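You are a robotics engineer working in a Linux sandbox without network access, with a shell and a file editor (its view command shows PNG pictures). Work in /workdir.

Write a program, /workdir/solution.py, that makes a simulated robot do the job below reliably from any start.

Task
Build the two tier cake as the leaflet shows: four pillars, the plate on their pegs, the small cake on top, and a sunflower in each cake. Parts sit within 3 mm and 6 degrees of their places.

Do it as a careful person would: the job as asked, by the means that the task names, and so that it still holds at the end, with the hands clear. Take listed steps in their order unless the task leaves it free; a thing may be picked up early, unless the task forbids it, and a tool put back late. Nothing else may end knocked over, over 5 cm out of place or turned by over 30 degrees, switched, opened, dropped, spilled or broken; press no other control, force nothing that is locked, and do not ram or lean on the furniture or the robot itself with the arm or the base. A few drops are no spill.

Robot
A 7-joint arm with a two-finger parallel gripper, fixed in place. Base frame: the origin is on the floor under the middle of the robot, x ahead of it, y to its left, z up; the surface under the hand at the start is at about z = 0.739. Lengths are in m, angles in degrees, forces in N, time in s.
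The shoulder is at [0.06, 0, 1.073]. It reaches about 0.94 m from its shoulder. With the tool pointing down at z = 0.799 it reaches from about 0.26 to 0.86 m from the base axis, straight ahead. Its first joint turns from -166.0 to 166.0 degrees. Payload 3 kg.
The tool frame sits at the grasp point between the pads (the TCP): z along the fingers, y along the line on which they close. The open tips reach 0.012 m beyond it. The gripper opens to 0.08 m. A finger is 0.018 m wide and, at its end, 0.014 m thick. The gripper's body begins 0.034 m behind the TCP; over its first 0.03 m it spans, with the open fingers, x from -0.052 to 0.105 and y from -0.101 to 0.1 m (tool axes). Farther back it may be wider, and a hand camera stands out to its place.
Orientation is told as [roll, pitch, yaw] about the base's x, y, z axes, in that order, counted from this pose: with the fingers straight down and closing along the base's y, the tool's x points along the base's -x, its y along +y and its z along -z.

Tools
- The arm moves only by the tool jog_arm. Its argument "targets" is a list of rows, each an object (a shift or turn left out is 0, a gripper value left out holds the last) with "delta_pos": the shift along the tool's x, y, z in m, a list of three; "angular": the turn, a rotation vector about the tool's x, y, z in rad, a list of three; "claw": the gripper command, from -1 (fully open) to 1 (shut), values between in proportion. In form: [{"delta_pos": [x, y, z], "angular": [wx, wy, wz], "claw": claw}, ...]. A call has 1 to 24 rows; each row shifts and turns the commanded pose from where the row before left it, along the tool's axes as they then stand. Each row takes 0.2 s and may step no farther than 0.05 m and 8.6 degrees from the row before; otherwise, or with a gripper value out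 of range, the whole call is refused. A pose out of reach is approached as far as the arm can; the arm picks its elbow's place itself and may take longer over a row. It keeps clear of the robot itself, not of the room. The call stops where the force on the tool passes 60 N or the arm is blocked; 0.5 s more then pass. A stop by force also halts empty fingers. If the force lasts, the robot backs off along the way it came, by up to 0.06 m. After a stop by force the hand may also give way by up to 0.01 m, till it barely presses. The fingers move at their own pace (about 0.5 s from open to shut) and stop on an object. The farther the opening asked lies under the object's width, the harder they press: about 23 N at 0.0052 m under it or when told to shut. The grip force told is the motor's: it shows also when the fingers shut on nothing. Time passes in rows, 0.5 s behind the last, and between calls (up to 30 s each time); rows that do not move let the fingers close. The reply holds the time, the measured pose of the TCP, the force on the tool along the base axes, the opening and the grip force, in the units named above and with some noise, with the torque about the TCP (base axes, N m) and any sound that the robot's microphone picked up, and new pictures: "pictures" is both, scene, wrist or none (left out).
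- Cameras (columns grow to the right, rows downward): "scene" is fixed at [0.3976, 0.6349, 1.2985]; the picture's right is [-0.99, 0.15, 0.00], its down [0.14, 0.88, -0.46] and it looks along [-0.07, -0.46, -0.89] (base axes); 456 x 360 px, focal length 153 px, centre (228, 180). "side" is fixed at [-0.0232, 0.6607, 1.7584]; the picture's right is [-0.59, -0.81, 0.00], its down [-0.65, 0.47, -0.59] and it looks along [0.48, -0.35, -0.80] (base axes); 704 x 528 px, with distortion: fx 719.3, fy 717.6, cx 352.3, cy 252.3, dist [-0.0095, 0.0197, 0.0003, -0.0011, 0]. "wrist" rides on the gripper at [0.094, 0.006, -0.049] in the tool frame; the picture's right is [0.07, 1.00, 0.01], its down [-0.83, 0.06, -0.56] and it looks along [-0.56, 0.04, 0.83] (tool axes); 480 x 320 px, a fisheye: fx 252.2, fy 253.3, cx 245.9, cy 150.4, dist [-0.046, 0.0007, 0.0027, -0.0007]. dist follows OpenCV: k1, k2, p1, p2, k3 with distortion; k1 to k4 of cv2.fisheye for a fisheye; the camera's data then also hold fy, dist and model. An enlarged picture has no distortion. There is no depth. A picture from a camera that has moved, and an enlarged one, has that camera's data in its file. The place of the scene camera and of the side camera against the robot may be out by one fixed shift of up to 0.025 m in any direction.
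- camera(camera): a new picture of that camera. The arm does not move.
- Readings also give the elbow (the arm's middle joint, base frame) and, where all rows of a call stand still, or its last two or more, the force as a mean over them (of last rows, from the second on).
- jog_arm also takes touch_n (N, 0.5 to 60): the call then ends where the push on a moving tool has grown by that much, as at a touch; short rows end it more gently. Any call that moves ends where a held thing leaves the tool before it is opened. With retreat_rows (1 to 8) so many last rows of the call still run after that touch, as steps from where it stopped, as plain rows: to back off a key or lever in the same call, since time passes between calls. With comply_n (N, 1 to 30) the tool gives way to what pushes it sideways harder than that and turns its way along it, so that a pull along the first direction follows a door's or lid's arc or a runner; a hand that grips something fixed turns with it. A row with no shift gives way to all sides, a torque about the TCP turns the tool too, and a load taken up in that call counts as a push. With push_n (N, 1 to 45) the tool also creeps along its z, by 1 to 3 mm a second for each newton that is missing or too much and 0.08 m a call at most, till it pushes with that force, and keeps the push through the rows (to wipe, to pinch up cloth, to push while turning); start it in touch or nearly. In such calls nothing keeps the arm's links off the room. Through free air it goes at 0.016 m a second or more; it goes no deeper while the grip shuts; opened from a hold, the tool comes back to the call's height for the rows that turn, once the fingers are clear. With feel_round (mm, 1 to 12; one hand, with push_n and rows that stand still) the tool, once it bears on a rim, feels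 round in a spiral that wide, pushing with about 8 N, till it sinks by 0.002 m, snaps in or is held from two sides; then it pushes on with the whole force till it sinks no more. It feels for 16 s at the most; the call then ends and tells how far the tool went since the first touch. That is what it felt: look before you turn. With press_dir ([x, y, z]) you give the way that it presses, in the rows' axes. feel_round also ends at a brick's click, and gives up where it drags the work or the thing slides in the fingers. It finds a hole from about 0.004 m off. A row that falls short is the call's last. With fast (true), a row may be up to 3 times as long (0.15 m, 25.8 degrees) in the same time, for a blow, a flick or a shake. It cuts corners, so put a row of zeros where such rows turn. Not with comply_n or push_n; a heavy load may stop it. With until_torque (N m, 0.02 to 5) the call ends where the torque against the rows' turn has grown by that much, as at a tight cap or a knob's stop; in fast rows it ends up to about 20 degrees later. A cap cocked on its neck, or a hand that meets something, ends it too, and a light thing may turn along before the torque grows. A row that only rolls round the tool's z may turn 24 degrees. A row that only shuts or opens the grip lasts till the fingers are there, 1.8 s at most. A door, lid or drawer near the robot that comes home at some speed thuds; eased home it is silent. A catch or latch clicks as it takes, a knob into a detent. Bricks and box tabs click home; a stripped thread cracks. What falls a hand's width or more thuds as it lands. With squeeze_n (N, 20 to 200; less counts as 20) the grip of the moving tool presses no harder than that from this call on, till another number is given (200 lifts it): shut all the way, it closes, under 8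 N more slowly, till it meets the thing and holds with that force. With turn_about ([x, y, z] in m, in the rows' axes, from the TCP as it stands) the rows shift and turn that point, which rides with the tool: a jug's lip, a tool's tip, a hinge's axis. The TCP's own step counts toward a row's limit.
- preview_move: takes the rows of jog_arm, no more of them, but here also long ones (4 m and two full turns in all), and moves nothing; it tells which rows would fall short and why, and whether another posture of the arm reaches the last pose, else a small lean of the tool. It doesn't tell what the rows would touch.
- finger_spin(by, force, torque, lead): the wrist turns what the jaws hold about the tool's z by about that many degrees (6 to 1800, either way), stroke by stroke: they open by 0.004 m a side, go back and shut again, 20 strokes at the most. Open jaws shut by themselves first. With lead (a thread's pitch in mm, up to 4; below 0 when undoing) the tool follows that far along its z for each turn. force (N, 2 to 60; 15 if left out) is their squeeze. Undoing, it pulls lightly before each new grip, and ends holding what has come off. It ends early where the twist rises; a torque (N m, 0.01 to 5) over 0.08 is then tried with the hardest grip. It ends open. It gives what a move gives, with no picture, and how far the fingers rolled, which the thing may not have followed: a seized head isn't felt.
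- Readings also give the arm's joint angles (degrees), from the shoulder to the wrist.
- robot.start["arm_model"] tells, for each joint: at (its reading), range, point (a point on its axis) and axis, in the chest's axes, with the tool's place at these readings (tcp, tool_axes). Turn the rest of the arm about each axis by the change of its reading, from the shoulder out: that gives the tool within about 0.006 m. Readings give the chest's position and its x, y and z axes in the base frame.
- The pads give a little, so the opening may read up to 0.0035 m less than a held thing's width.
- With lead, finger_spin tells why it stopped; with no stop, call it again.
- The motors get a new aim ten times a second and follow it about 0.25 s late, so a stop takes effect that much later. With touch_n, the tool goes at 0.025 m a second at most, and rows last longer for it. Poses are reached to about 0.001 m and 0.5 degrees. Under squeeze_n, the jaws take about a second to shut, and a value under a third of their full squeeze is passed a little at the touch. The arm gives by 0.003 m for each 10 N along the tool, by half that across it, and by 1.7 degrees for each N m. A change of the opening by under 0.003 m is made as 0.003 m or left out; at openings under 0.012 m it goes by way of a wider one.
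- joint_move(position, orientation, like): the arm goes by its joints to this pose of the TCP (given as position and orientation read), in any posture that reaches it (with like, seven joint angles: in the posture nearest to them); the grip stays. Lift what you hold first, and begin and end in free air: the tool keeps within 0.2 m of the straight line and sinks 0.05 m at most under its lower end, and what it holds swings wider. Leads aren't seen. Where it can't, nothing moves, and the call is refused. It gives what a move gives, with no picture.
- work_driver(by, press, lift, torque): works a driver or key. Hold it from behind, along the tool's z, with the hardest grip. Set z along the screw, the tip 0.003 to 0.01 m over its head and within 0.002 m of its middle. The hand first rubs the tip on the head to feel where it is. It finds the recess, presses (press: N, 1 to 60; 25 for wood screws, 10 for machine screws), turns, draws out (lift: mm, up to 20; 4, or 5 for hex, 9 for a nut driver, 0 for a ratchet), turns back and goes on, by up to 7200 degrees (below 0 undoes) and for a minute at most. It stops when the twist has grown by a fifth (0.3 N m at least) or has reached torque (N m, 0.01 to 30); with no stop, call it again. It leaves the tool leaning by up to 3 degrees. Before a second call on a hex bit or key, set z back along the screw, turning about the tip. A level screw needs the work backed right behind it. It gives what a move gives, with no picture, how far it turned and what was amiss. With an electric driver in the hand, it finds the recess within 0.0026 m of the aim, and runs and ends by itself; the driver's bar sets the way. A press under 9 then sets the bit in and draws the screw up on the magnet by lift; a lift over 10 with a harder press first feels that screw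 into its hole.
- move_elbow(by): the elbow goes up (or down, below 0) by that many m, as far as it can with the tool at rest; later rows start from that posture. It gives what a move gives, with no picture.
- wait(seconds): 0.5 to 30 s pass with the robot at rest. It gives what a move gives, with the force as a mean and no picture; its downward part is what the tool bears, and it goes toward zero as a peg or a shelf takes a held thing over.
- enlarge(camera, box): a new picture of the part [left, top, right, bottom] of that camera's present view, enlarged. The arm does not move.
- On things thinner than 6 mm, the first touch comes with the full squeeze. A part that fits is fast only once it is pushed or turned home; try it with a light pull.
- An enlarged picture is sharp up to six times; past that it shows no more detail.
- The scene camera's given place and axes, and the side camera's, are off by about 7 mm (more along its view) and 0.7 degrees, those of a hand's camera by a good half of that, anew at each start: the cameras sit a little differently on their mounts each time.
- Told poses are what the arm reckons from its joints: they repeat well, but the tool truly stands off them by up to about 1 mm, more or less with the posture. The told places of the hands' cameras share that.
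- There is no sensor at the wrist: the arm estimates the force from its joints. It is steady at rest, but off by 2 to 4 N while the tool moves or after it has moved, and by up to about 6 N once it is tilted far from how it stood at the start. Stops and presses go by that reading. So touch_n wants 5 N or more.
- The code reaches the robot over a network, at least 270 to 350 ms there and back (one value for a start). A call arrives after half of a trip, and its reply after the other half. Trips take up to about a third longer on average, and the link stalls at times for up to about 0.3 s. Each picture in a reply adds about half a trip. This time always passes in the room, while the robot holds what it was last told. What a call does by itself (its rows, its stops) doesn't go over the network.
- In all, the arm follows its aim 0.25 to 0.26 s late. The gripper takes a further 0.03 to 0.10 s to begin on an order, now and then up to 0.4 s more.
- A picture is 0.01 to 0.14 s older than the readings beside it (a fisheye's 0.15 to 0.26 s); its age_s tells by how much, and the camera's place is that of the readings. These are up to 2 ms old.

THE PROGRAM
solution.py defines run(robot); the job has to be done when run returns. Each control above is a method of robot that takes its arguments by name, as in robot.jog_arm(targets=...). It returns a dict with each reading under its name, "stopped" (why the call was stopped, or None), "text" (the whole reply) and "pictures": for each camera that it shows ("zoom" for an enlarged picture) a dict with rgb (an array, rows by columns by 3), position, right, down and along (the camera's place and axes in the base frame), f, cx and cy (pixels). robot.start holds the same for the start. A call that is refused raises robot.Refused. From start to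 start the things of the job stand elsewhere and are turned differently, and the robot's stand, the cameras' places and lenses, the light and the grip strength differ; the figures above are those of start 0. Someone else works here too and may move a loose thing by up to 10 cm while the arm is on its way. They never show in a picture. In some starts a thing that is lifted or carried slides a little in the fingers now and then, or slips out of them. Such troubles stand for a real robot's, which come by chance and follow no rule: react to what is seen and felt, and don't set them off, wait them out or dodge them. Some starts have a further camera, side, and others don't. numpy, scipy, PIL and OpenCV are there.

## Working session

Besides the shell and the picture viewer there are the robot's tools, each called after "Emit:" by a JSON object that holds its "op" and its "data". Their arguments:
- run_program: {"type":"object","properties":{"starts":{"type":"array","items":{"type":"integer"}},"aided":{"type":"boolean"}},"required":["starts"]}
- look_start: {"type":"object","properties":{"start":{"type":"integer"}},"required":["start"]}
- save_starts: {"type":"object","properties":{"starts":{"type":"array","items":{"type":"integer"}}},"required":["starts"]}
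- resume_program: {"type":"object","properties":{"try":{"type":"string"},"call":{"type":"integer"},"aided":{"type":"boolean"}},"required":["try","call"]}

Start 0 reads:
clock: 0.0
position: [0.4787, -0.0612, 1.0194]
orientation: [0.0, 0.0, 0.0]
wrist_force: [0.0, 0.0, 0.0]
moment: [0.0, 0.0, 0.0]
finger_gap: 0.08
gripper_force: 0.1
joint angles: [-6.6, -17.7, -1.7, 146.0, -0.6, 51.8, -7.8]
elbow: [0.0421, 0.0002, 1.399]
chest position: [-0.0, 0.0001, 1.0731]
chest axes: [[1.0, -0.0001, 0.0], [0.0001, 1.0, 0.0], [0.0, 0.0, 1.0]]
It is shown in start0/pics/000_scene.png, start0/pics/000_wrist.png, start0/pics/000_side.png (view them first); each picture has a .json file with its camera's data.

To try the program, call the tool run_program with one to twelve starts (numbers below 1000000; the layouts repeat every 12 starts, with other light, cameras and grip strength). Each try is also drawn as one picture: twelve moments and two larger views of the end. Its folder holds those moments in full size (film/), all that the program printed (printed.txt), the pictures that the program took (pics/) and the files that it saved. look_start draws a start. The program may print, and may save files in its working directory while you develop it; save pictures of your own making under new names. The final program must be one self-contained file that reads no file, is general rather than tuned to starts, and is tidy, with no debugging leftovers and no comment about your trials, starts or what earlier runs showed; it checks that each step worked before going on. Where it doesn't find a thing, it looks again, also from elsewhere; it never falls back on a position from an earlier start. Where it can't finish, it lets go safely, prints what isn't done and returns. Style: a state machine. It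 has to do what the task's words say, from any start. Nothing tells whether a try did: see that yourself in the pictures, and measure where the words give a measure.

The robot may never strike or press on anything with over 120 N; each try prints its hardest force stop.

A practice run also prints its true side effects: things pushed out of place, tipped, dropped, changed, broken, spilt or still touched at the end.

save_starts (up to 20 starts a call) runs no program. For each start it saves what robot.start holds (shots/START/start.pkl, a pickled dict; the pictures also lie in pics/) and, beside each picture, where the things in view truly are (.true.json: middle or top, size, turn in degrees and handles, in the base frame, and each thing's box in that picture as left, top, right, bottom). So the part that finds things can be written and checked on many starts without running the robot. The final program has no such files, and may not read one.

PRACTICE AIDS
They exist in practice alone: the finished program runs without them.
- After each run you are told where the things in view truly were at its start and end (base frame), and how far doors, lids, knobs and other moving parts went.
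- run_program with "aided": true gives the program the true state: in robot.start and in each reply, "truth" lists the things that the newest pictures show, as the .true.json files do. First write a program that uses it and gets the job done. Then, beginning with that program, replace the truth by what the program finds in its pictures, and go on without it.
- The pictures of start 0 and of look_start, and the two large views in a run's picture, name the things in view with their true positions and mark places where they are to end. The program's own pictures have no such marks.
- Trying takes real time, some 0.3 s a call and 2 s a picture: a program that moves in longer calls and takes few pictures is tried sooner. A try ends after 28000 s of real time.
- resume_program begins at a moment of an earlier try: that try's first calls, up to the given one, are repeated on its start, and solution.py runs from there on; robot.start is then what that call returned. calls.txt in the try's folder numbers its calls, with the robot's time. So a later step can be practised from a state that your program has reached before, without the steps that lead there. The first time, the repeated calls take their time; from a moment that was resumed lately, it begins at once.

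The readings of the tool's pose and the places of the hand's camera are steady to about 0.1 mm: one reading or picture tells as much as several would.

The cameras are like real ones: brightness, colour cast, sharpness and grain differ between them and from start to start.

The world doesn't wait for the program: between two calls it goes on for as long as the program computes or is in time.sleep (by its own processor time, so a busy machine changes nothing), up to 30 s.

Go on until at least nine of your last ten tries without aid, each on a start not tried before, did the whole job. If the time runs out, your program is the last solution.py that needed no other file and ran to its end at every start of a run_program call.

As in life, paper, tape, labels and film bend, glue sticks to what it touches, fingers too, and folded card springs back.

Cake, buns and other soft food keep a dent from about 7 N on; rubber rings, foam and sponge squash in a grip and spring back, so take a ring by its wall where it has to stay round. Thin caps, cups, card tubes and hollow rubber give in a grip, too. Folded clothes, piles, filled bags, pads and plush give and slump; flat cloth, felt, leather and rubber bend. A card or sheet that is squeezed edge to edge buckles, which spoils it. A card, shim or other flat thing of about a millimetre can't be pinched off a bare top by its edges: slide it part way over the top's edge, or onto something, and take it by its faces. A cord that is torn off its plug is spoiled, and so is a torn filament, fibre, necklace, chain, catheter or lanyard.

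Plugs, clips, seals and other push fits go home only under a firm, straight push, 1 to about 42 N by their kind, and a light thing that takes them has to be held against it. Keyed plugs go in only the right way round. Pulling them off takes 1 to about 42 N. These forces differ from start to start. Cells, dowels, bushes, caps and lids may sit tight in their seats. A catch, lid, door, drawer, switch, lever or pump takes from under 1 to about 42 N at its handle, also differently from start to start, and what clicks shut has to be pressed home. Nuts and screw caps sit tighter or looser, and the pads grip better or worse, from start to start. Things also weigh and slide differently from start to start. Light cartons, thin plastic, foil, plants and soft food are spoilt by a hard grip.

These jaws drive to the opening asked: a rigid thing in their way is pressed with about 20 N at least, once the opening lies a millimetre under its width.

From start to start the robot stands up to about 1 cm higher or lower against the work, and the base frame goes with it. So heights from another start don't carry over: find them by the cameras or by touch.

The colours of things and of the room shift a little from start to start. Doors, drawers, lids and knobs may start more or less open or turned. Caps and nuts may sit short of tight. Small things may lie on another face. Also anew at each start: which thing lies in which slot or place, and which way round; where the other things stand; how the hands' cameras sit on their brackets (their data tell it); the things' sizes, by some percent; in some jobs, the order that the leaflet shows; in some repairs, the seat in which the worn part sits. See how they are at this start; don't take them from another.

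```bash
cd /workdir && ls -laR . | head -50 && cat start0/pics/*.json
```

```text
.:
total 16
drwxr-xr-x  4 agent agent 4096 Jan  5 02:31 .
drwxr-xr-x 22 root  root  4096 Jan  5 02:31 ..
drwxr-xr-x  2 agent agent 4096 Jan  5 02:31 pics
drwxr-xr-x  3 agent agent 4096 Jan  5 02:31 start0

./pics:
total 8
drwxr-xr-x 2 agent agent 4096 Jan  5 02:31 .
drwxr-xr-x 4 agent agent 4096 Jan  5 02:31 ..

./start0:
total 12
drwxr-xr-x 3 agent agent 4096 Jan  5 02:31 .
drwxr-xr-x 4 agent agent 4096 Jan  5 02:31 ..
drwxr-xr-x 2 agent agent 4096 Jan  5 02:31 pics

./start0/pics:
total 1040
drwxr-xr-x 2 agent agent   4096 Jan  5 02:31 .
drwxr-xr-x 3 agent agent   4096 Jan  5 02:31 ..
-rw-r--r-- 1 agent agent    197 Jan  1  1970 000_scene.json
-rw-r--r-- 1 agent agent 276509 Jan  1  1970 000_scene.png
-rw-r--r-- 1 agent agent    277 Jan  1  1970 000_side.json
-rw-r--r-- 1 agent agent 515690 Jan  1  1970 000_side.png
-rw-r--r-- 1 agent agent    274 Jan  1  1970 000_wrist.json
-rw-r--r-- 1 agent agent 248988 Jan  1  1970 000_wrist.png
{"position": [0.3976, 0.6349, 1.2985], "right": [-0.9881, 0.1537, 0.0], "down": [0.1365, 0.877, -0.4607], "along": [-0.0708, -0.4553, -0.8875], "f": 152.8, "cx": 228.0, "cy": 180.0, "age_s": 0.031}{"position": [-0.0232, 0.6607, 1.7584], "right": [-0.5869, -0.8096, 0.0], "down": [-0.651, 0.472, -0.5944], "along": [0.4813, -0.3489, -0.8041], "f": 719.3, "cx": 352.3, "cy": 252.3, "fy": 717.6, "dist": [-0.0095, 0.0197, 0.0003, -0.0011, 0], "model": "radial", "age_s": 0.039}{"position": [0.3833, -0.0552, 1.0683], "right": [-0.073, 0.9973, -0.0084], "down": [0.8274, 0.0653, 0.5578], "along": [0.5569, 0.0337, -0.8299], "f": 252.2, "cx": 245.9, "cy": 150.4, "fy": 253.3, "dist": [-0.046, 0.0007, 0.0027, -0.0007], "model": "fisheye", "age_s": 0.17}
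```

View /workdir/start0/pics/000_scene.png

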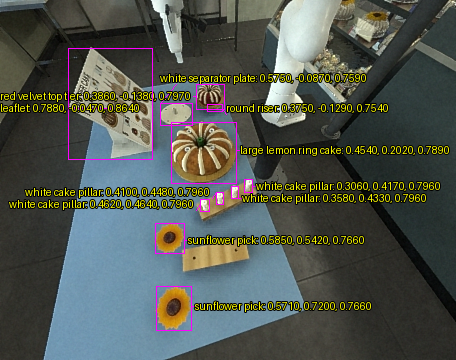

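View /workdir/start0/pics/000_wrist.png

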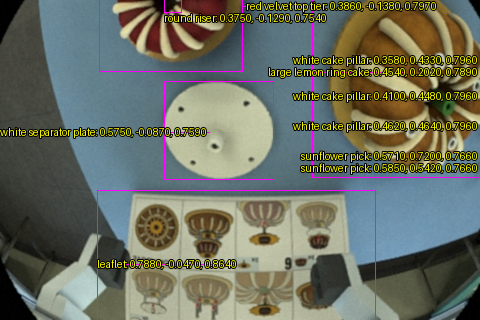

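View /workdir/start0/pics/000_side.png

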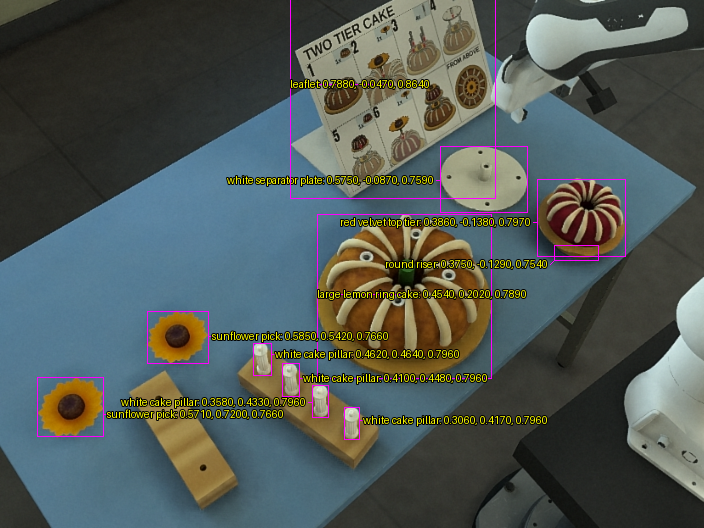

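Emit:
{"op": "save_starts", "data": {"starts": [0,1,2,3,4,5,6,7,8,9,10,11]}}

```text
shots/0: start.pkl, pics/000_scene.true.json, pics/000_wrist.true.json, pics/000_side.true.json
shots/1: start.pkl, pics/000_scene.true.json, pics/000_wrist.true.json, pics/000_side.true.json
shots/2: start.pkl, pics/000_scene.true.json, pics/000_wrist.true.json, pics/000_side.true.json
shots/3: start.pkl, pics/000_scene.true.json, pics/000_wrist.true.json, pics/000_side.true.json
shots/4: start.pkl, pics/000_scene.true.json, pics/000_wrist.true.json, pics/000_side.true.json
shots/5: start.pkl, pics/000_scene.true.json, pics/000_wrist.true.json, pics/000_side.true.json
shots/6: start.pkl, pics/000_scene.true.json, pics/000_wrist.true.json, pics/000_side.true.json
shots/7: start.pkl, pics/000_scene.true.json, pics/000_wrist.true.json, pics/000_side.true.json
shots/8: start.pkl, pics/000_scene.true.json, pics/000_wrist.true.json, pics/000_side.true.json
shots/9: start.pkl, pics/000_scene.true.json, pics/000_wrist.true.json, pics/000_side.true.json
shots/10: start.pkl, pics/000_scene.true.json, pics/000_wrist.true.json, pics/000_side.true.json
shots/11: start.pkl, pics/000_scene.true.json, pics/000_wrist.true.json, pics/000_side.true.json
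```

```bash
cd /workdir && ls -R shots | head -40; for f in shots/0/pics/*.true.json; do echo $f; cat $f; echo; done; nproc; free -g; python3 -c "import cv2, scipy, numpy, sys; print(cv2.__version__, scipy.__version__, numpy.__version__, sys.version)"; pip list 2>/dev/null
```

```text
shots:
0
1
10
11
2
3
4
5
6
7
8
9

shots/0:
pics
start.pkl

shots/0/pics:
000_scene.json
000_scene.png
000_scene.true.json
000_side.json
000_side.png
000_side.true.json
000_wrist.json
000_wrist.png
000_wrist.true.json

shots/1:
pics
start.pkl

shots/1/pics:
000_scene.json
000_scene.png
000_scene.true.json
000_side.json
000_side.png
000_side.true.json
shots/0/pics/000_scene.true.json
{"time_s": 0.0, "things": [{"name": "large lemon ring cake", "centre": [0.454, 0.202, 0.789], "size": [0.286, 0.286, 0.099], "yaw": -96.0, "tilt": 0, "foot_top_z": [0.739, 0.838], "box": [171, 122, 236, 183]}, {"name": "white cake pillar", "centre": [0.306, 0.417, 0.796], "size": [0.021, 0.021, 0.101], "yaw": 109.0, "tilt": 0, "foot_top_z": [0.745, 0.846], "box": [244, 179, 252, 192]}, {"name": "white cake pillar", "centre": [0.358, 0.433, 0.796], "size": [0.021, 0.021, 0.101], "yaw": -37.0, "tilt": 0, "foot_top_z": [0.745, 0.846], "box": [231, 186, 238, 198]}, {"name": "white cake pillar", "centre": [0.41, 0.448, 0.796], "size": [0.021, 0.021, 0.101], "yaw": -4.0, "tilt": 0, "foot_top_z": [0.745, 0.846], "box": [216, 192, 223, 204]}, {"name": "white cake pillar", "centre": [0.462, 0.464, 0.796], "size": [0.021, 0.021, 0.101], "yaw": 155.0, "tilt": 0, "foot_top_z": [0.745, 0.846], "box": [200, 199, 209, 211]}, {"name": "sunflower pick", "centre": [0.585, 0.542, 0.766], "size": [0.089, 0.085, 0.053], "yaw": 171.0, "tilt": 0, "foot_top_z": [0.739, 0.793], "box": [155, 223, 184, 253]}, {"name": "white separator plate",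 "centre": [0.575, -0.087, 0.759], "size": [0.162, 0.162, 0.039], "yaw": -82.0, "tilt": 0, "foot_top_z": [0.739, 0.778], "box": [160, 103, 192, 125]}, {"name": "red velvet top tier", "centre": [0.386, -0.138, 0.797], "size": [0.15, 0.15, 0.058], "yaw": 104.0, "tilt": 0, "foot_top_z": [0.768, 0.826], "box": [196, 84, 224, 109]}, {"name": "sunflower pick", "centre": [0.571, 0.72, 0.766], "size": [0.089, 0.085, 0.053], "yaw": -130.0, "tilt": 0, "foot_top_z": [0.739, 0.793], "box": [156, 286, 191, 330]}, {"name": "round riser", "centre": [0.375, -0.129, 0.754], "size": [0.095, 0.095, 0.029], "yaw": -88.0, "tilt": 0, "foot_top_z": [0.739, 0.768], "box": [207, 104, 222, 111]}, {"name": "leaflet", "centre": [0.788, -0.047, 0.864], "size": [0.395, 0.181, 0.249], "yaw": -86.0, "tilt": 0, "foot_top_z": [0.739, 0.989], "box": [68, 48, 152, 159]}]}
shots/0/pics/000_side.true.json
{"time_s": 0.0, "things": [{"name": "large lemon ring cake", "centre": [0.454, 0.202, 0.789], "size": [0.286, 0.286, 0.099], "yaw": -96.0, "tilt": 0, "foot_top_z": [0.739, 0.838], "box": [317, 214, 491, 378]}, {"name": "white cake pillar", "centre": [0.306, 0.417, 0.796], "size": [0.021, 0.021, 0.101], "yaw": 109.0, "tilt": 0, "foot_top_z": [0.745, 0.846], "box": [344, 407, 359, 439]}, {"name": "white cake pillar", "centre": [0.358, 0.433, 0.796], "size": [0.021, 0.021, 0.101], "yaw": -37.0, "tilt": 0, "foot_top_z": [0.745, 0.846], "box": [312, 385, 328, 417]}, {"name": "white cake pillar", "centre": [0.41, 0.448, 0.796], "size": [0.021, 0.021, 0.101], "yaw": -4.0, "tilt": 0, "foot_top_z": [0.745, 0.846], "box": [282, 363, 299, 396]}, {"name": "white cake pillar", "centre": [0.462, 0.464, 0.796], "size": [0.021, 0.021, 0.101], "yaw": 155.0, "tilt": 0, "foot_top_z": [0.745, 0.846], "box": [253, 343, 271, 375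]}, {"name": "sunflower pick", "centre": [0.585, 0.542, 0.766], "size": [0.089, 0.085, 0.053], "yaw": 171.0, "tilt": 0, "foot_top_z": [0.739, 0.793], "box": [147, 311, 208, 363]}, {"name": "white separator plate", "centre": [0.575, -0.087, 0.759], "size": [0.162, 0.162, 0.039], "yaw": -82.0, "tilt": 0, "foot_top_z": [0.739, 0.778], "box": [440, 146, 527, 212]}, {"name": "red velvet top tier", "centre": [0.386, -0.138, 0.797], "size": [0.15, 0.15, 0.058], "yaw": 104.0, "tilt": 0, "foot_top_z": [0.768, 0.826], "box": [537, 179, 625, 256]}, {"name": "sunflower pick", "centre": [0.571, 0.72, 0.766], "size": [0.089, 0.085, 0.053], "yaw": -130.0, "tilt": 0, "foot_top_z": [0.739, 0.793], "box": [37, 377, 103, 436]}, {"name": "round riser", "centre": [0.375, -0.129, 0.754], "size": [0.095, 0.095, 0.029], "yaw": -88.0, "tilt": 0, "foot_top_z": [0.739, 0.768], "box": [554, 245, 598, 260]}, {"name": "leaflet", "centre": [0.788, -0.047, 0.864], "size": [0.395, 0.181, 0.249], "yaw": -86.0, "tilt": 0, "foot_top_z": [0.739, 0.989], "box": [290, -26, 495, 198]}]}
shots/0/pics/000_wrist.true.json
{"time_s": 0.0, "things": [{"name": "large lemon ring cake", "centre": [0.454, 0.202, 0.789], "size": [0.286, 0.286, 0.099], "yaw": -96.0, "tilt": 0, "foot_top_z": [0.739, 0.838], "box": [312, -38, 496, 177]}, {"name": "white cake pillar", "centre": [0.306, 0.417, 0.796], "size": [0.021, 0.021, 0.101], "yaw": 109.0, "tilt": 0, "foot_top_z": [0.745, 0.846]}, {"name": "white cake pillar", "centre": [0.358, 0.433, 0.796], "size": [0.021, 0.021, 0.101], "yaw": -37.0, "tilt": 0, "foot_top_z": [0.745, 0.846], "box": [503, 62, 509, 76]}, {"name": "white cake pillar", "centre": [0.41, 0.448, 0.796], "size": [0.021, 0.021, 0.101], "yaw": -4.0, "tilt": 0, "foot_top_z": [0.745, 0.846], "box": [500, 89, 514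, 107]}, {"name": "white cake pillar", "centre": [0.462, 0.464, 0.796], "size": [0.021, 0.021, 0.101], "yaw": 155.0, "tilt": 0, "foot_top_z": [0.745, 0.846], "box": [496, 114, 516, 139]}, {"name": "sunflower pick", "centre": [0.585, 0.542, 0.766], "size": [0.089, 0.085, 0.053], "yaw": 171.0, "tilt": 0, "foot_top_z": [0.739, 0.793], "box": [480, 154, 502, 186]}, {"name": "white separator plate", "centre": [0.575, -0.087, 0.759], "size": [0.162, 0.162, 0.039], "yaw": -82.0, "tilt": 0, "foot_top_z": [0.739, 0.778], "box": [164, 81, 273, 179]}, {"name": "red velvet top tier", "centre": [0.386, -0.138, 0.797], "size": [0.15, 0.15, 0.058], "yaw": 104.0, "tilt": 0, "foot_top_z": [0.768, 0.826], "box": [99, -62, 242, 71]}, {"name": "sunflower pick", "centre": [0.571, 0.72, 0.766], "size": [0.089, 0.085, 0.053], "yaw": -130.0, "tilt": 0, "foot_top_z": [0.739, 0.793], "box": [507, 156, 516, 180]}, {"name": "round riser", "centre": [0.375, -0.129, 0.754], "size": [0.095, 0.095, 0.029], "yaw": -88.0, "tilt": 0, "foot_top_z": [0.739, 0.768], "box": [164, -9, 181, 12]}, {"name": "leaflet", "centre": [0.788, -0.047, 0.864], "size": [0.395, 0.181, 0.249], "yaw": -86.0, "tilt": 0, "foot_top_z": [0.739, 0.989], "box": [97, 190, 375, 343]}]}
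2
               total        used        free      shared  buff/cache   available
Mem:               3           0           3           0           0           3
Swap:              0           0           0
4.12.0 1.16.1 2.3.5 3.13.15 (main, Aug  5 2026, 12:25:43) [GCC 15.3.0]
```

```bash
cd /workdir && cat > /tmp/a.py <<'E'
import json,pickle,glob
import numpy as np
from PIL import Image
for s in range(12):
    d=pickle.load(open(f'shots/{s}/start.pkl','rb'))
    print('==',s,d['position'],d['orientation'],list(d['pictures']))
    for k,p in d['pictures'].items(): print('   ',k,p['position'],p['along'],p['f'],p['rgb'].shape)
    seen={}
    for f in sorted(glob.glob(f'shots/{s}/pics/*.true.json')):
        for t in json.load(open(f))['things']:
            seen[(t['name'],tuple(t['centre']))]=t
    for t in sorted(seen.values(),key=lambda t:t['name']): print('  ',t['name'],t['centre'],t['size'],t['yaw'],t['tilt'],t['foot_top_z'],{k:v for k,v in t.items() if k not in('name','centre','size','yaw','tilt','foot_top_z','box')})
d=pickle.load(open('shots/0/start.pkl','rb'))
for k,v in d.items():
    if k!='pictures': print(k,v)
for cam,n in(('scene',4),('side',3),('wrist',4)):
    ims=[Image.open(f'shots/{s}/pics/000_{cam}.png') for s in range(12)]
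    w,h=ims[0].size
    M=Image.new('RGB',(w*n,h*(12//n)))
    for i,im in enumerate(ims): M.paste(im,((i%n)*w,(i//n)*h))
    M.save(f'/tmp/m_{cam}.png')
E
python3 /tmp/a.py
```

```text
== 0 [0.4787, -0.0612, 1.0194] [0.0, 0.0, 0.0] ['scene', 'wrist', 'side']
    scene [0.3976 0.6349 1.2985] [-0.0708 -0.4553 -0.8875] 152.8 (360, 456, 3)
    wrist [ 0.3833 -0.0552  1.0683] [ 0.5569  0.0337 -0.8299] 252.2 (320, 480, 3)
    side [-0.0232  0.6607  1.7584] [ 0.4813 -0.3489 -0.8041] 719.3 (528, 704, 3)
   large lemon ring cake [0.454, 0.202, 0.789] [0.286, 0.286, 0.099] -96.0 0 [0.739, 0.838] {}
   leaflet [0.788, -0.047, 0.864] [0.395, 0.181, 0.249] -86.0 0 [0.739, 0.989] {}
   red velvet top tier [0.386, -0.138, 0.797] [0.15, 0.15, 0.058] 104.0 0 [0.768, 0.826] {}
   round riser [0.375, -0.129, 0.754] [0.095, 0.095, 0.029] -88.0 0 [0.739, 0.768] {}
   sunflower pick [0.585, 0.542, 0.766] [0.089, 0.085, 0.053] 171.0 0 [0.739, 0.793] {}
   sunflower pick [0.571, 0.72, 0.766] [0.089, 0.085, 0.053] -130.0 0 [0.739, 0.793] {}
   white cake pillar [0.306, 0.417, 0.796] [0.021, 0.021, 0.101] 109.0 0 [0.745, 0.846] {}
   white cake pillar [0.358, 0.433, 0.796] [0.021, 0.021, 0.101] -37.0 0 [0.745, 0.846] {}
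   white cake pillar [0.41, 0.448, 0.796] [0.021, 0.021, 0.101] -4.0 0 [0.745, 0.846] {}
   white cake pillar [0.462, 0.464, 0.796] [0.021, 0.021, 0.101] 155.0 0 [0.745, 0.846] {}
   white separator plate [0.575, -0.087, 0.759] [0.162, 0.162, 0.039] -82.0 0 [0.739, 0.778] {}
== 1 [0.1043, 0.4105, 1.0567] [0.0, 0.0, 0.0] ['scene', 'wrist', 'side']
    scene [0.3909 0.6434 1.4605] [-0.2759 -0.1975 -0.9407] 186.5 (360, 456, 3)
    wrist [0.008  0.4072 1.107 ] [ 0.538  -0.0399 -0.842 ] 247.9 (320, 480, 3)
    side [ 0.664  -0.3041  1.9056] [-0.2624  0.5749 -0.775 ] 708.2 (528, 704, 3)
   large lemon ring cake [0.258, 0.486, 0.792] [0.271, 0.271, 0.094] -120.0 0 [0.746, 0.839] {}
   pillar block [0.057, 0.625, 0.764] [0.056, 0.206, 0.037] -32.0 0 [0.746, 0.783] {}
   red velvet top tier [0.416, 0.163, 0.801] [0.142, 0.142, 0.055] 147.0 0 [0.773, 0.829] {}
   sunflower pick [-0.081, 0.785, 0.771] [0.084, 0.08, 0.051] 35.0 0 [0.746, 0.796] {}
   sunflower pick [0.217, 0.854, 0.771] [0.084, 0.08, 0.051] 47.0 0 [0.746, 0.796] {}
   white cake pillar [0.016, 0.559, 0.799] [0.02, 0.02, 0.096] 161.0 0 [0.751, 0.847] {}
   white cake pillar [0.043, 0.603, 0.799] [0.02, 0.02, 0.096] -120.0 0 [0.751, 0.847] {}
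   white cake pillar [0.07, 0.647, 0.799] [0.02, 0.02, 0.096] 130.0 0 [0.751, 0.847] {}
   white cake pillar [0.097, 0.691, 0.799] [0.02, 0.02, 0.096] 61.0 0 [0.751, 0.847] {}
   white separator plate [0.593, 0.378, 0.764] [0.153, 0.153, 0.036] -36.0 0 [0.746, 0.782] {}
== 2 [0.0444, 0.5206, 1.0742] [0.0, 0.1, -0.1] ['scene', 'wrist', 'side']
    scene [0.3935 0.4921 1.4527] [-0.1956 -0.2381 -0.9514] 189.9 (360, 456, 3)
    wrist [-0.0439  0.5253  1.1201] [ 0.4888 -0.0692 -0.8697] 271.0 (320, 480, 3)
    side [ 0.8468 -0.9816  1.8994] [-0.2468  0.7655 -0.5942] 715.3 (528, 704, 3)
   flower block [0.095, 0.652, 0.755] [0.058, 0.195, 0.039] -52.0 0 [0.736, 0.775] {}
   large lemon ring cake [0.326, 0.396, 0.785] [0.283, 0.283, 0.097] -67.0 0 [0.736, 0.833] {}
   pillar block [0.233, 0.587, 0.755] [0.058, 0.214, 0.039] -60.0 0 [0.736, 0.775] {}
   red velvet top tier [0.47, 0.007, 0.793] [0.148, 0.148, 0.058] -146.0 0 [0.764, 0.822] {}
   sunflower pick [-0.034, 0.696, 0.762] [0.088, 0.084, 0.053] 100.0 0 [0.736, 0.788] {}
   sunflower pick [0.07, 0.779, 0.762] [0.088, 0.084, 0.053] 13.0 0 [0.736, 0.788] {}
   white cake pillar [0.163, 0.547, 0.792] [0.02, 0.02, 0.1] 34.0 0 [0.742, 0.842] {}
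   white cake pillar [0.21, 0.573, 0.792] [0.02, 0.02, 0.1] -147.0 0 [0.742, 0.842] {}
   white cake pillar [0.256, 0.6, 0.792] [0.02, 0.02, 0.1] -168.0 0 [0.742, 0.842] {}
   white cake pillar [0.303, 0.626, 0.792] [0.02, 0.02, 0.1] 162.0 0 [0.742, 0.842] {}
   white separator plate [0.664, 0.132, 0.755] [0.16, 0.16, 0.038] -113.0 0 [0.736, 0.774] {}
== 3 [0.2224, 0.3993, 1.0384] [0.0, -0.1, 0.1] ['scene', 'wrist', 'side']
    scene [0.4004 0.6331 1.3054] [ 0.0123 -0.5086 -0.8609] 213.4 (360, 456, 3)
    wrist [0.1376 0.4047 1.0841] [ 0.6155  0.0116 -0.788 ] 239.4 (320, 480, 3)
    side [ 0.3004 -0.5692  1.5146] [ 0.2472  0.6914 -0.6789] 583.7 (528, 704, 3)
   flower block [0.553, 0.534, 0.765] [0.058, 0.193, 0.039] -93.0 0 [0.746, 0.785] {}
   large lemon ring cake [0.509, 0.147, 0.794] [0.28, 0.28, 0.096] -76.0 0 [0.746, 0.842] {}
   pillar block [0.538, 0.401, 0.765] [0.058, 0.212, 0.039] -85.0 0 [0.746, 0.785] {}
   red velvet top tier [0.422, -0.186, 0.804] [0.147, 0.147, 0.057] 169.0 0 [0.775, 0.832] {}
   sunflower pick [0.422, 0.501, 0.772] [0.087, 0.083, 0.052] 175.0 0 [0.746, 0.798] {}
   sunflower pick [0.691, 0.61, 0.772] [0.087, 0.083, 0.052] -104.0 0 [0.746, 0.798] {}
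   white cake pillar [0.459, 0.395, 0.801] [0.02, 0.02, 0.099] 86.0 0 [0.752, 0.851] {}
   white cake pillar [0.512, 0.399, 0.801] [0.02, 0.02, 0.099] 40.0 0 [0.752, 0.851] {}
   white cake pillar [0.564, 0.404, 0.801] [0.02, 0.02, 0.099] -35.0 0 [0.752, 0.851] {}
   white cake pillar [0.617, 0.408, 0.801] [0.02, 0.02, 0.099] -79.0 0 [0.752, 0.851] {}
   white separator plate [0.621, -0.211, 0.765] [0.158, 0.158, 0.038] 88.0 0 [0.746, 0.784] {}
== 4 [-0.0336, 0.4643, 1.0234] [0.1, 0.2, -0.1] ['scene', 'wrist', 'side']
    scene [ 0.4095 -0.4773  1.4562] [ 0.2866  0.6841 -0.6707] 193.5 (360, 456, 3)
    wrist [-0.1215  0.4647  1.074 ] [ 0.4999 -0.0507 -0.8645] 238.5 (320, 480, 3)
    side [ 0.4184 -0.2505  1.5384] [-0.0571  0.6809 -0.7301] 578.4 (528, 704, 3)
   flower block [0.101, 0.717, 0.76] [0.056, 0.187, 0.037] 130.0 90 [0.732, 0.788] {}
   large lemon ring cake [0.343, 0.462, 0.779] [0.27, 0.27, 0.093] -9.0 0 [0.732, 0.825] {}
   pillar block [0.122, 0.603, 0.751] [0.056, 0.205, 0.037] -50.0 0 [0.732, 0.769] {}
   red velvet top tier [0.505, 0.143, 0.788] [0.142, 0.142, 0.055] -24.0 0 [0.761, 0.816] {}
   sunflower pick [-0.078, 0.668, 0.757] [0.084, 0.08, 0.05] 119.0 0 [0.732, 0.783] {}
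   sunflower pick [0.096, 0.822, 0.757] [0.084, 0.08, 0.05] 95.0 0 [0.732, 0.783] {}
   white cake pillar [0.063, 0.554, 0.786] [0.02, 0.02, 0.096] -100.0 0 [0.738, 0.833] {}
   white cake pillar [0.102, 0.587, 0.786] [0.02, 0.02, 0.096] -93.0 0 [0.738, 0.833] {}
   white cake pillar [0.142, 0.62, 0.786] [0.02, 0.02, 0.096] -42.0 0 [0.738, 0.833] {}
   white cake pillar [0.181, 0.653, 0.786] [0.02, 0.02, 0.096] 56.0 0 [0.738, 0.833] {}
   white separator plate [0.629, 0.292, 0.75] [0.153, 0.153, 0.036] -54.0 0 [0.732, 0.769] {}
== 5 [0.4323, 0.0614, 1.0563] [0.0, 0.0, 0.0] ['scene', 'wrist', 'side']
    scene [0.0678 0.634  1.4619] [ 0.5357 -0.4822 -0.6932] 195.2 (360, 456, 3)
    wrist [0.3372 0.0556 1.1043] [ 0.5994 -0.0563 -0.7985] 243.3 (320, 480, 3)
    side [0.1509 0.9059 1.4722] [ 0.3392 -0.6683 -0.662 ] 507.4 (528, 704, 3)
   large lemon ring cake [0.56, 0.161, 0.785] [0.275, 0.275, 0.095] -82.0 0 [0.738, 0.833] {}
   pillar block [0.494, 0.38, 0.757] [0.057, 0.209, 0.038] -114.0 0 [0.738, 0.776] {}
   red velvet top tier [0.374, -0.219, 0.795] [0.144, 0.144, 0.056] -65.0 0 [0.767, 0.823] {}
   round riser [0.393, -0.21, 0.752] [0.097, 0.097, 0.029] -79.0 0 [0.738, 0.767] {}
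   sunflower pick [0.484, 0.63, 0.763] [0.086, 0.081, 0.051] -163.0 0 [0.738, 0.789] {}
   sunflower pick [0.686, 0.495, 0.763] [0.086, 0.081, 0.051] 14.0 0 [0.738, 0.789] {}
   white cake pillar [0.422, 0.411, 0.792] [0.02, 0.02, 0.097] -175.0 0 [0.743, 0.841] {}
   white cake pillar [0.47, 0.39, 0.792] [0.02, 0.02, 0.097] 141.0 0 [0.743, 0.841] {}
   white cake pillar [0.518, 0.369, 0.792] [0.02, 0.02, 0.097] -17.0 0 [0.743, 0.841] {}
   white cake pillar [0.566, 0.349, 0.792] [0.02, 0.02, 0.097] 94.0 0 [0.743, 0.841] {}
   white separator plate [0.608, -0.203, 0.756] [0.156, 0.156, 0.037] 174.0 0 [0.738, 0.775] {}
== 6 [0.3841, 0.2104, 1.0514] [0.0, 0.0, 0.0] ['scene', 'wrist', 'side']
    scene [ 0.405  -0.4754  1.3   ] [ 0.152   0.7428 -0.652 ] 210.1 (360, 456, 3)
    wrist [0.2971 0.2049 1.0991] [ 0.5289  0.0596 -0.8466] 263.3 (320, 480, 3)
    side [-0.1088  0.8651  1.4232] [ 0.5588 -0.5282 -0.6393] 732.7 (528, 704, 3)
   large lemon ring cake [0.436, 0.236, 0.782] [0.276, 0.276, 0.095] -172.0 0 [0.734, 0.83] {}
   pillar block [0.493, 0.494, 0.753] [0.057, 0.21, 0.038] -84.0 0 [0.734, 0.772] {}
   red velvet top tier [0.396, -0.114, 0.792] [0.145, 0.145, 0.056] 161.0 0 [0.764, 0.82] {}
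   sunflower pick [0.4, 0.672, 0.76] [0.086, 0.082, 0.051] 160.0 0 [0.734, 0.786] {}
   sunflower pick [0.597, 0.667, 0.754] [0.086, 0.082, 0.051] -124.0 47 [0.706, 0.801] {}
   white cake pillar [0.415, 0.485, 0.789] [0.02, 0.02, 0.098] -175.0 0 [0.74, 0.838] {}
   white cake pillar [0.467, 0.491, 0.789] [0.02, 0.02, 0.098] 3.0 0 [0.74, 0.838] {}
   white cake pillar [0.519, 0.497, 0.789] [0.02, 0.02, 0.098] 46.0 0 [0.74, 0.838] {}
   white cake pillar [0.571, 0.502, 0.789] [0.02, 0.02, 0.098] 15.0 0 [0.74, 0.838] {}
   white separator plate [0.549, -0.029, 0.753] [0.156, 0.156, 0.037] 33.0 0 [0.734, 0.772] {}
== 7 [0.4236, -0.2655, 1.0907] [0.1, 0.1, 0.2] ['scene', 'wrist', 'side']
    scene [ 0.3986 -0.4915  1.2959] [-0.0413  0.254  -0.9663] 152.8 (360, 456, 3)
    wrist [ 0.3298 -0.2642  1.1378] [ 0.5913  0.036  -0.8057] 243.8 (320, 480, 3)
    side [0.7135 0.2982 1.6944] [-0.1235 -0.5452 -0.8292] 497.6 (528, 704, 3)
   large lemon ring cake [0.566, -0.349, 0.788] [0.289, 0.289, 0.1] -128.0 0 [0.738, 0.838] {}
   red velvet top tier [0.23, -0.453, 0.796] [0.152, 0.152, 0.059] -80.0 0 [0.766, 0.825] {}
   sunflower pick [0.812, 0.024, 0.765] [0.09, 0.086, 0.054] 153.0 0 [0.738, 0.792] {}
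   sunflower pick [0.942, -0.121, 0.765] [0.09, 0.086, 0.054] 17.0 0 [0.738, 0.792] {}
   white cake pillar [0.647, -0.092, 0.795] [0.021, 0.021, 0.102] -64.0 0 [0.744, 0.847] {}
   white cake pillar [0.686, -0.131, 0.795] [0.021, 0.021, 0.102] 144.0 0 [0.744, 0.847] {}
   white cake pillar [0.725, -0.169, 0.795] [0.021, 0.021, 0.102] 120.0 0 [0.744, 0.847] {}
   white cake pillar [0.764, -0.208, 0.795] [0.021, 0.021, 0.102] 52.0 0 [0.744, 0.847] {}
   white separator plate [0.37, -0.57, 0.758] [0.164, 0.164, 0.039] -139.0 0 [0.738, 0.777] {}
== 8 [0.1821, 0.4817, 1.0408] [0.1, -0.1, 0.0] ['scene', 'wrist', 'side']
    scene [0.3897 0.6343 1.3042] [-0.3102 -0.4708 -0.8259] 152.8 (360, 456, 3)
    wrist [0.0934 0.4776 1.0876] [ 0.5807 -0.0098 -0.8141] 255.7 (320, 480, 3)
    side [ 0.5786 -0.4314  1.4719] [-0.0405  0.7599 -0.6488] 604.4 (528, 704, 3)
   flower block [0.197, 0.519, 0.764] [0.056, 0.187, 0.037] -19.0 180 [0.746, 0.783] {}
   large lemon ring cake [0.514, 0.272, 0.792] [0.271, 0.271, 0.094] -135.0 0 [0.746, 0.839] {}
   pillar block [0.353, 0.453, 0.764] [0.056, 0.206, 0.037] -50.0 0 [0.746, 0.783] {}
   red velvet top tier [0.598, 0.046, 0.802] [0.142, 0.142, 0.055] 180.0 0 [0.774, 0.829] {}
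   sunflower pick [0.171, 0.545, 0.775] [0.084, 0.08, 0.051] 42.0 3 [0.747, 0.803] {}
   sunflower pick [0.494, 0.665, 0.771] [0.084, 0.08, 0.051] -103.0 0 [0.746, 0.796] {}
   white cake pillar [0.294, 0.403, 0.799] [0.02, 0.02, 0.096] -131.0 0 [0.751, 0.847] {}
   white cake pillar [0.333, 0.436, 0.799] [0.02, 0.02, 0.096] 141.0 0 [0.751, 0.847] {}
   white cake pillar [0.373, 0.469, 0.799] [0.02, 0.02, 0.096] 125.0 0 [0.751, 0.847] {}
   white cake pillar [0.412, 0.502, 0.799] [0.02, 0.02, 0.096] 166.0 0 [0.751, 0.847] {}
   white separator plate [0.792, 0.125, 0.764] [0.153, 0.153, 0.036] -57.0 0 [0.746, 0.782] {}
== 9 [0.1865, 0.4505, 1.0835] [0.0, 0.0, 0.1] ['scene', 'wrist', 'side']
    scene [0.4004 0.6306 1.4559] [ 0.011  -0.5839 -0.8118] 179.5 (360, 456, 3)
    wrist [0.1002 0.4532 1.1316] [ 0.5503 -0.0384 -0.8341] 243.4 (320, 480, 3)
    side [ 0.2886 -0.6821  1.4169] [ 0.2433  0.7526 -0.6119] 600.2 (528, 704, 3)
   large lemon ring cake [0.595, 0.141, 0.784] [0.269, 0.269, 0.093] -98.0 0 [0.737, 0.83] {}
   pillar block [0.468, 0.355, 0.756] [0.056, 0.204, 0.037] -98.0 0 [0.737, 0.774] {}
   red velvet top tier [0.447, -0.283, 0.794] [0.141, 0.141, 0.055] -56.0 0 [0.766, 0.821] {}
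   sunflower pick [0.376, 0.478, 0.762] [0.084, 0.08, 0.05] -104.0 0 [0.737, 0.787] {}
   sunflower pick [0.695, 0.581, 0.762] [0.084, 0.08, 0.05] -8.0 0 [0.737, 0.787] {}
   white cake pillar [0.393, 0.366, 0.79] [0.019, 0.019, 0.095] -67.0 0 [0.743, 0.838] {}
   white cake pillar [0.443, 0.359, 0.79] [0.019, 0.019, 0.095] -132.0 0 [0.743, 0.838] {}
   white cake pillar [0.494, 0.352, 0.79] [0.019, 0.019, 0.095] 30.0 0 [0.743, 0.838] {}
   white cake pillar [0.544, 0.344, 0.79] [0.019, 0.019, 0.095] -17.0 0 [0.743, 0.838] {}
   white separator plate [0.636, -0.137, 0.755] [0.152, 0.152, 0.036] -81.0 0 [0.737, 0.773] {}
== 10 [0.3697, 0.3136, 1.0632] [-0.1, 0.1, 0.0] ['scene', 'wrist', 'side']
    scene [ 0.074  -0.4855  1.4683] [ 0.7222  0.437  -0.5362] 180.6 (360, 456, 3)
    wrist [0.2756 0.3125 1.1109] [ 0.611   0.0104 -0.7916] 264.6 (320, 480, 3)
    side [-0.0167 -0.7417  2.1846] [ 0.3419  0.5226 -0.7811] 715.3 (528, 704, 3)
   flower block [0.519, 0.571, 0.757] [0.058, 0.194, 0.039] -59.0 0 [0.738, 0.777] {}
   large lemon ring cake [0.577, 0.217, 0.786] [0.281, 0.281, 0.097] -110.0 0 [0.738, 0.835] {}
   pillar block [0.547, 0.44, 0.757] [0.058, 0.213, 0.039] -88.0 0 [0.738, 0.777] {}
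   red velvet top tier [0.42, -0.134, 0.794] [0.147, 0.147, 0.057] 103.0 0 [0.766, 0.823] {}
   sunflower pick [0.481, 0.674, 0.764] [0.087, 0.083, 0.052] 177.0 0 [0.738, 0.79] {}
   sunflower pick [0.692, 0.633, 0.764] [0.087, 0.083, 0.052] 162.0 0 [0.738, 0.79] {}
   white cake pillar [0.467, 0.437, 0.793] [0.02, 0.02, 0.099] 42.0 0 [0.744, 0.843] {}
   white cake pillar [0.52, 0.439, 0.793] [0.02, 0.02, 0.099] 103.0 0 [0.744, 0.843] {}
   white cake pillar [0.573, 0.441, 0.793] [0.02, 0.02, 0.099] 85.0 0 [0.744, 0.843] {}
   white cake pillar [0.627, 0.443, 0.793] [0.02, 0.02, 0.099] -151.0 0 [0.744, 0.843] {}
   white separator plate [0.608, -0.085, 0.757] [0.159, 0.159, 0.038] 100.0 0 [0.738, 0.776] {}
== 11 [0.4393, 0.0501, 1.0481] [0.0, 0.0, -0.1] ['scene', 'wrist', 'side']
    scene [0.0567 0.633  1.3027] [ 0.2027 -0.5133 -0.834 ] 152.8 (360, 456, 3)
    wrist [0.3426 0.0449 1.0995] [ 0.5242  0.0216 -0.8513] 253.6 (320, 480, 3)
    side [-0.0606  0.6156  1.6397] [ 0.5323 -0.2219 -0.8169] 478.8 (528, 704, 3)
   large lemon ring cake [0.525, 0.382, 0.791] [0.287, 0.287, 0.099] 50.0 0 [0.742, 0.841] {}
   red velvet top tier [0.682, 0.059, 0.799] [0.151, 0.151, 0.058] -51.0 0 [0.769, 0.828] {}
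   sunflower pick [0.19, 0.596, 0.773] [0.089, 0.085, 0.053] 94.0 4 [0.742, 0.804] {}
   sunflower pick [0.363, 0.776, 0.768] [0.089, 0.085, 0.053] 156.0 0 [0.742, 0.795] {}
   white cake pillar [0.334, 0.538, 0.798] [0.021, 0.021, 0.102] -14.0 0 [0.748, 0.849] {}
   white cake pillar [0.372, 0.577, 0.798] [0.021, 0.021, 0.102] 149.0 0 [0.748, 0.849] {}
   white cake pillar [0.41, 0.616, 0.798] [0.021, 0.021, 0.102] 171.0 0 [0.748, 0.849] {}
   white cake pillar [0.448, 0.655, 0.798] [0.021, 0.021, 0.102] -81.0 0 [0.748, 0.849] {}
   white separator plate [0.808, 0.196, 0.761] [0.162, 0.162, 0.039] -56.0 0 [0.742, 0.78] {}
stopped None
text clock: 0.0
position: [0.4787, -0.0612, 1.0194]
orientation: [0.0, 0.0, 0.0]
wrist_force: [0.0, 0.0, 0.0]
moment: [0.0, 0.0, 0.0]
finger_gap: 0.08
gripper_force: 0.1
joint angles: [-6.6, -17.7, -1.7, 146.0, -0.6, 51.8, -7.8]
elbow: [0.0421, 0.0002, 1.399]
chest position: [-0.0, 0.0001, 1.0731]
chest axes: [[1.0, -0.0001, 0.0], [0.0001, 1.0, 0.0], [0.0, 0.0, 1.0]]
clock 0.0
position [0.4787, -0.0612, 1.0194]
orientation [0.0, 0.0, 0.0]
wrist_force [0.0, 0.0, 0.0]
moment [0.0, 0.0, 0.0]
finger_gap 0.08
gripper_force 0.1
joint angles [-6.6, -17.7, -1.7, 146.0, -0.6, 51.8, -7.8]
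elbow [0.0421, 0.0002, 1.399]
chest position [-0.0, 0.0001, 1.0731]
chest axes [[1.0, -0.0001, 0.0], [0.0001, 1.0, 0.0], [0.0, 0.0, 1.0]]
arm_model {'at': [-6.59, -17.74, -1.7, 145.97, -0.65, 51.75, -7.8], 'range': [[-164.0, 164.0], [-99.0, 99.0], [-164.0, 164.0], [6.0, 174.0], [-164.0, 164.0], [-33.0, 179.0], [-209.0, 119.0]], 'point': [[0.06, 0.0, 0.0], [0.06, 0.0, 0.0], [-0.0356, 0.011, 0.301], [0.0421, -0.0004, 0.3261], [0.3914, -0.0492, 0.1533], [0.3914, -0.0492, 0.1533], [0.4786, -0.0611, 0.0463]], 'axis': [[0.0, 0.0, 1.0], [0.1147, 0.9934, 0.0], [-0.3027, 0.0349, 0.9525], [0.1427, 0.9897, 0.009], [0.7782, -0.1066, -0.6189], [0.1358, 0.9907, 0.0001], [0.0003, 0.0001, -1.0]], 'slides': [False, False, False, False, False, False, False], 'tcp': [0.4786, -0.0611, -0.0537], 'tool_axes': [[-1.0, 0.0001, -0.0003], [0.0001, 1.0, 0.0001], [0.0003, 0.0001, -1.0]]}
```

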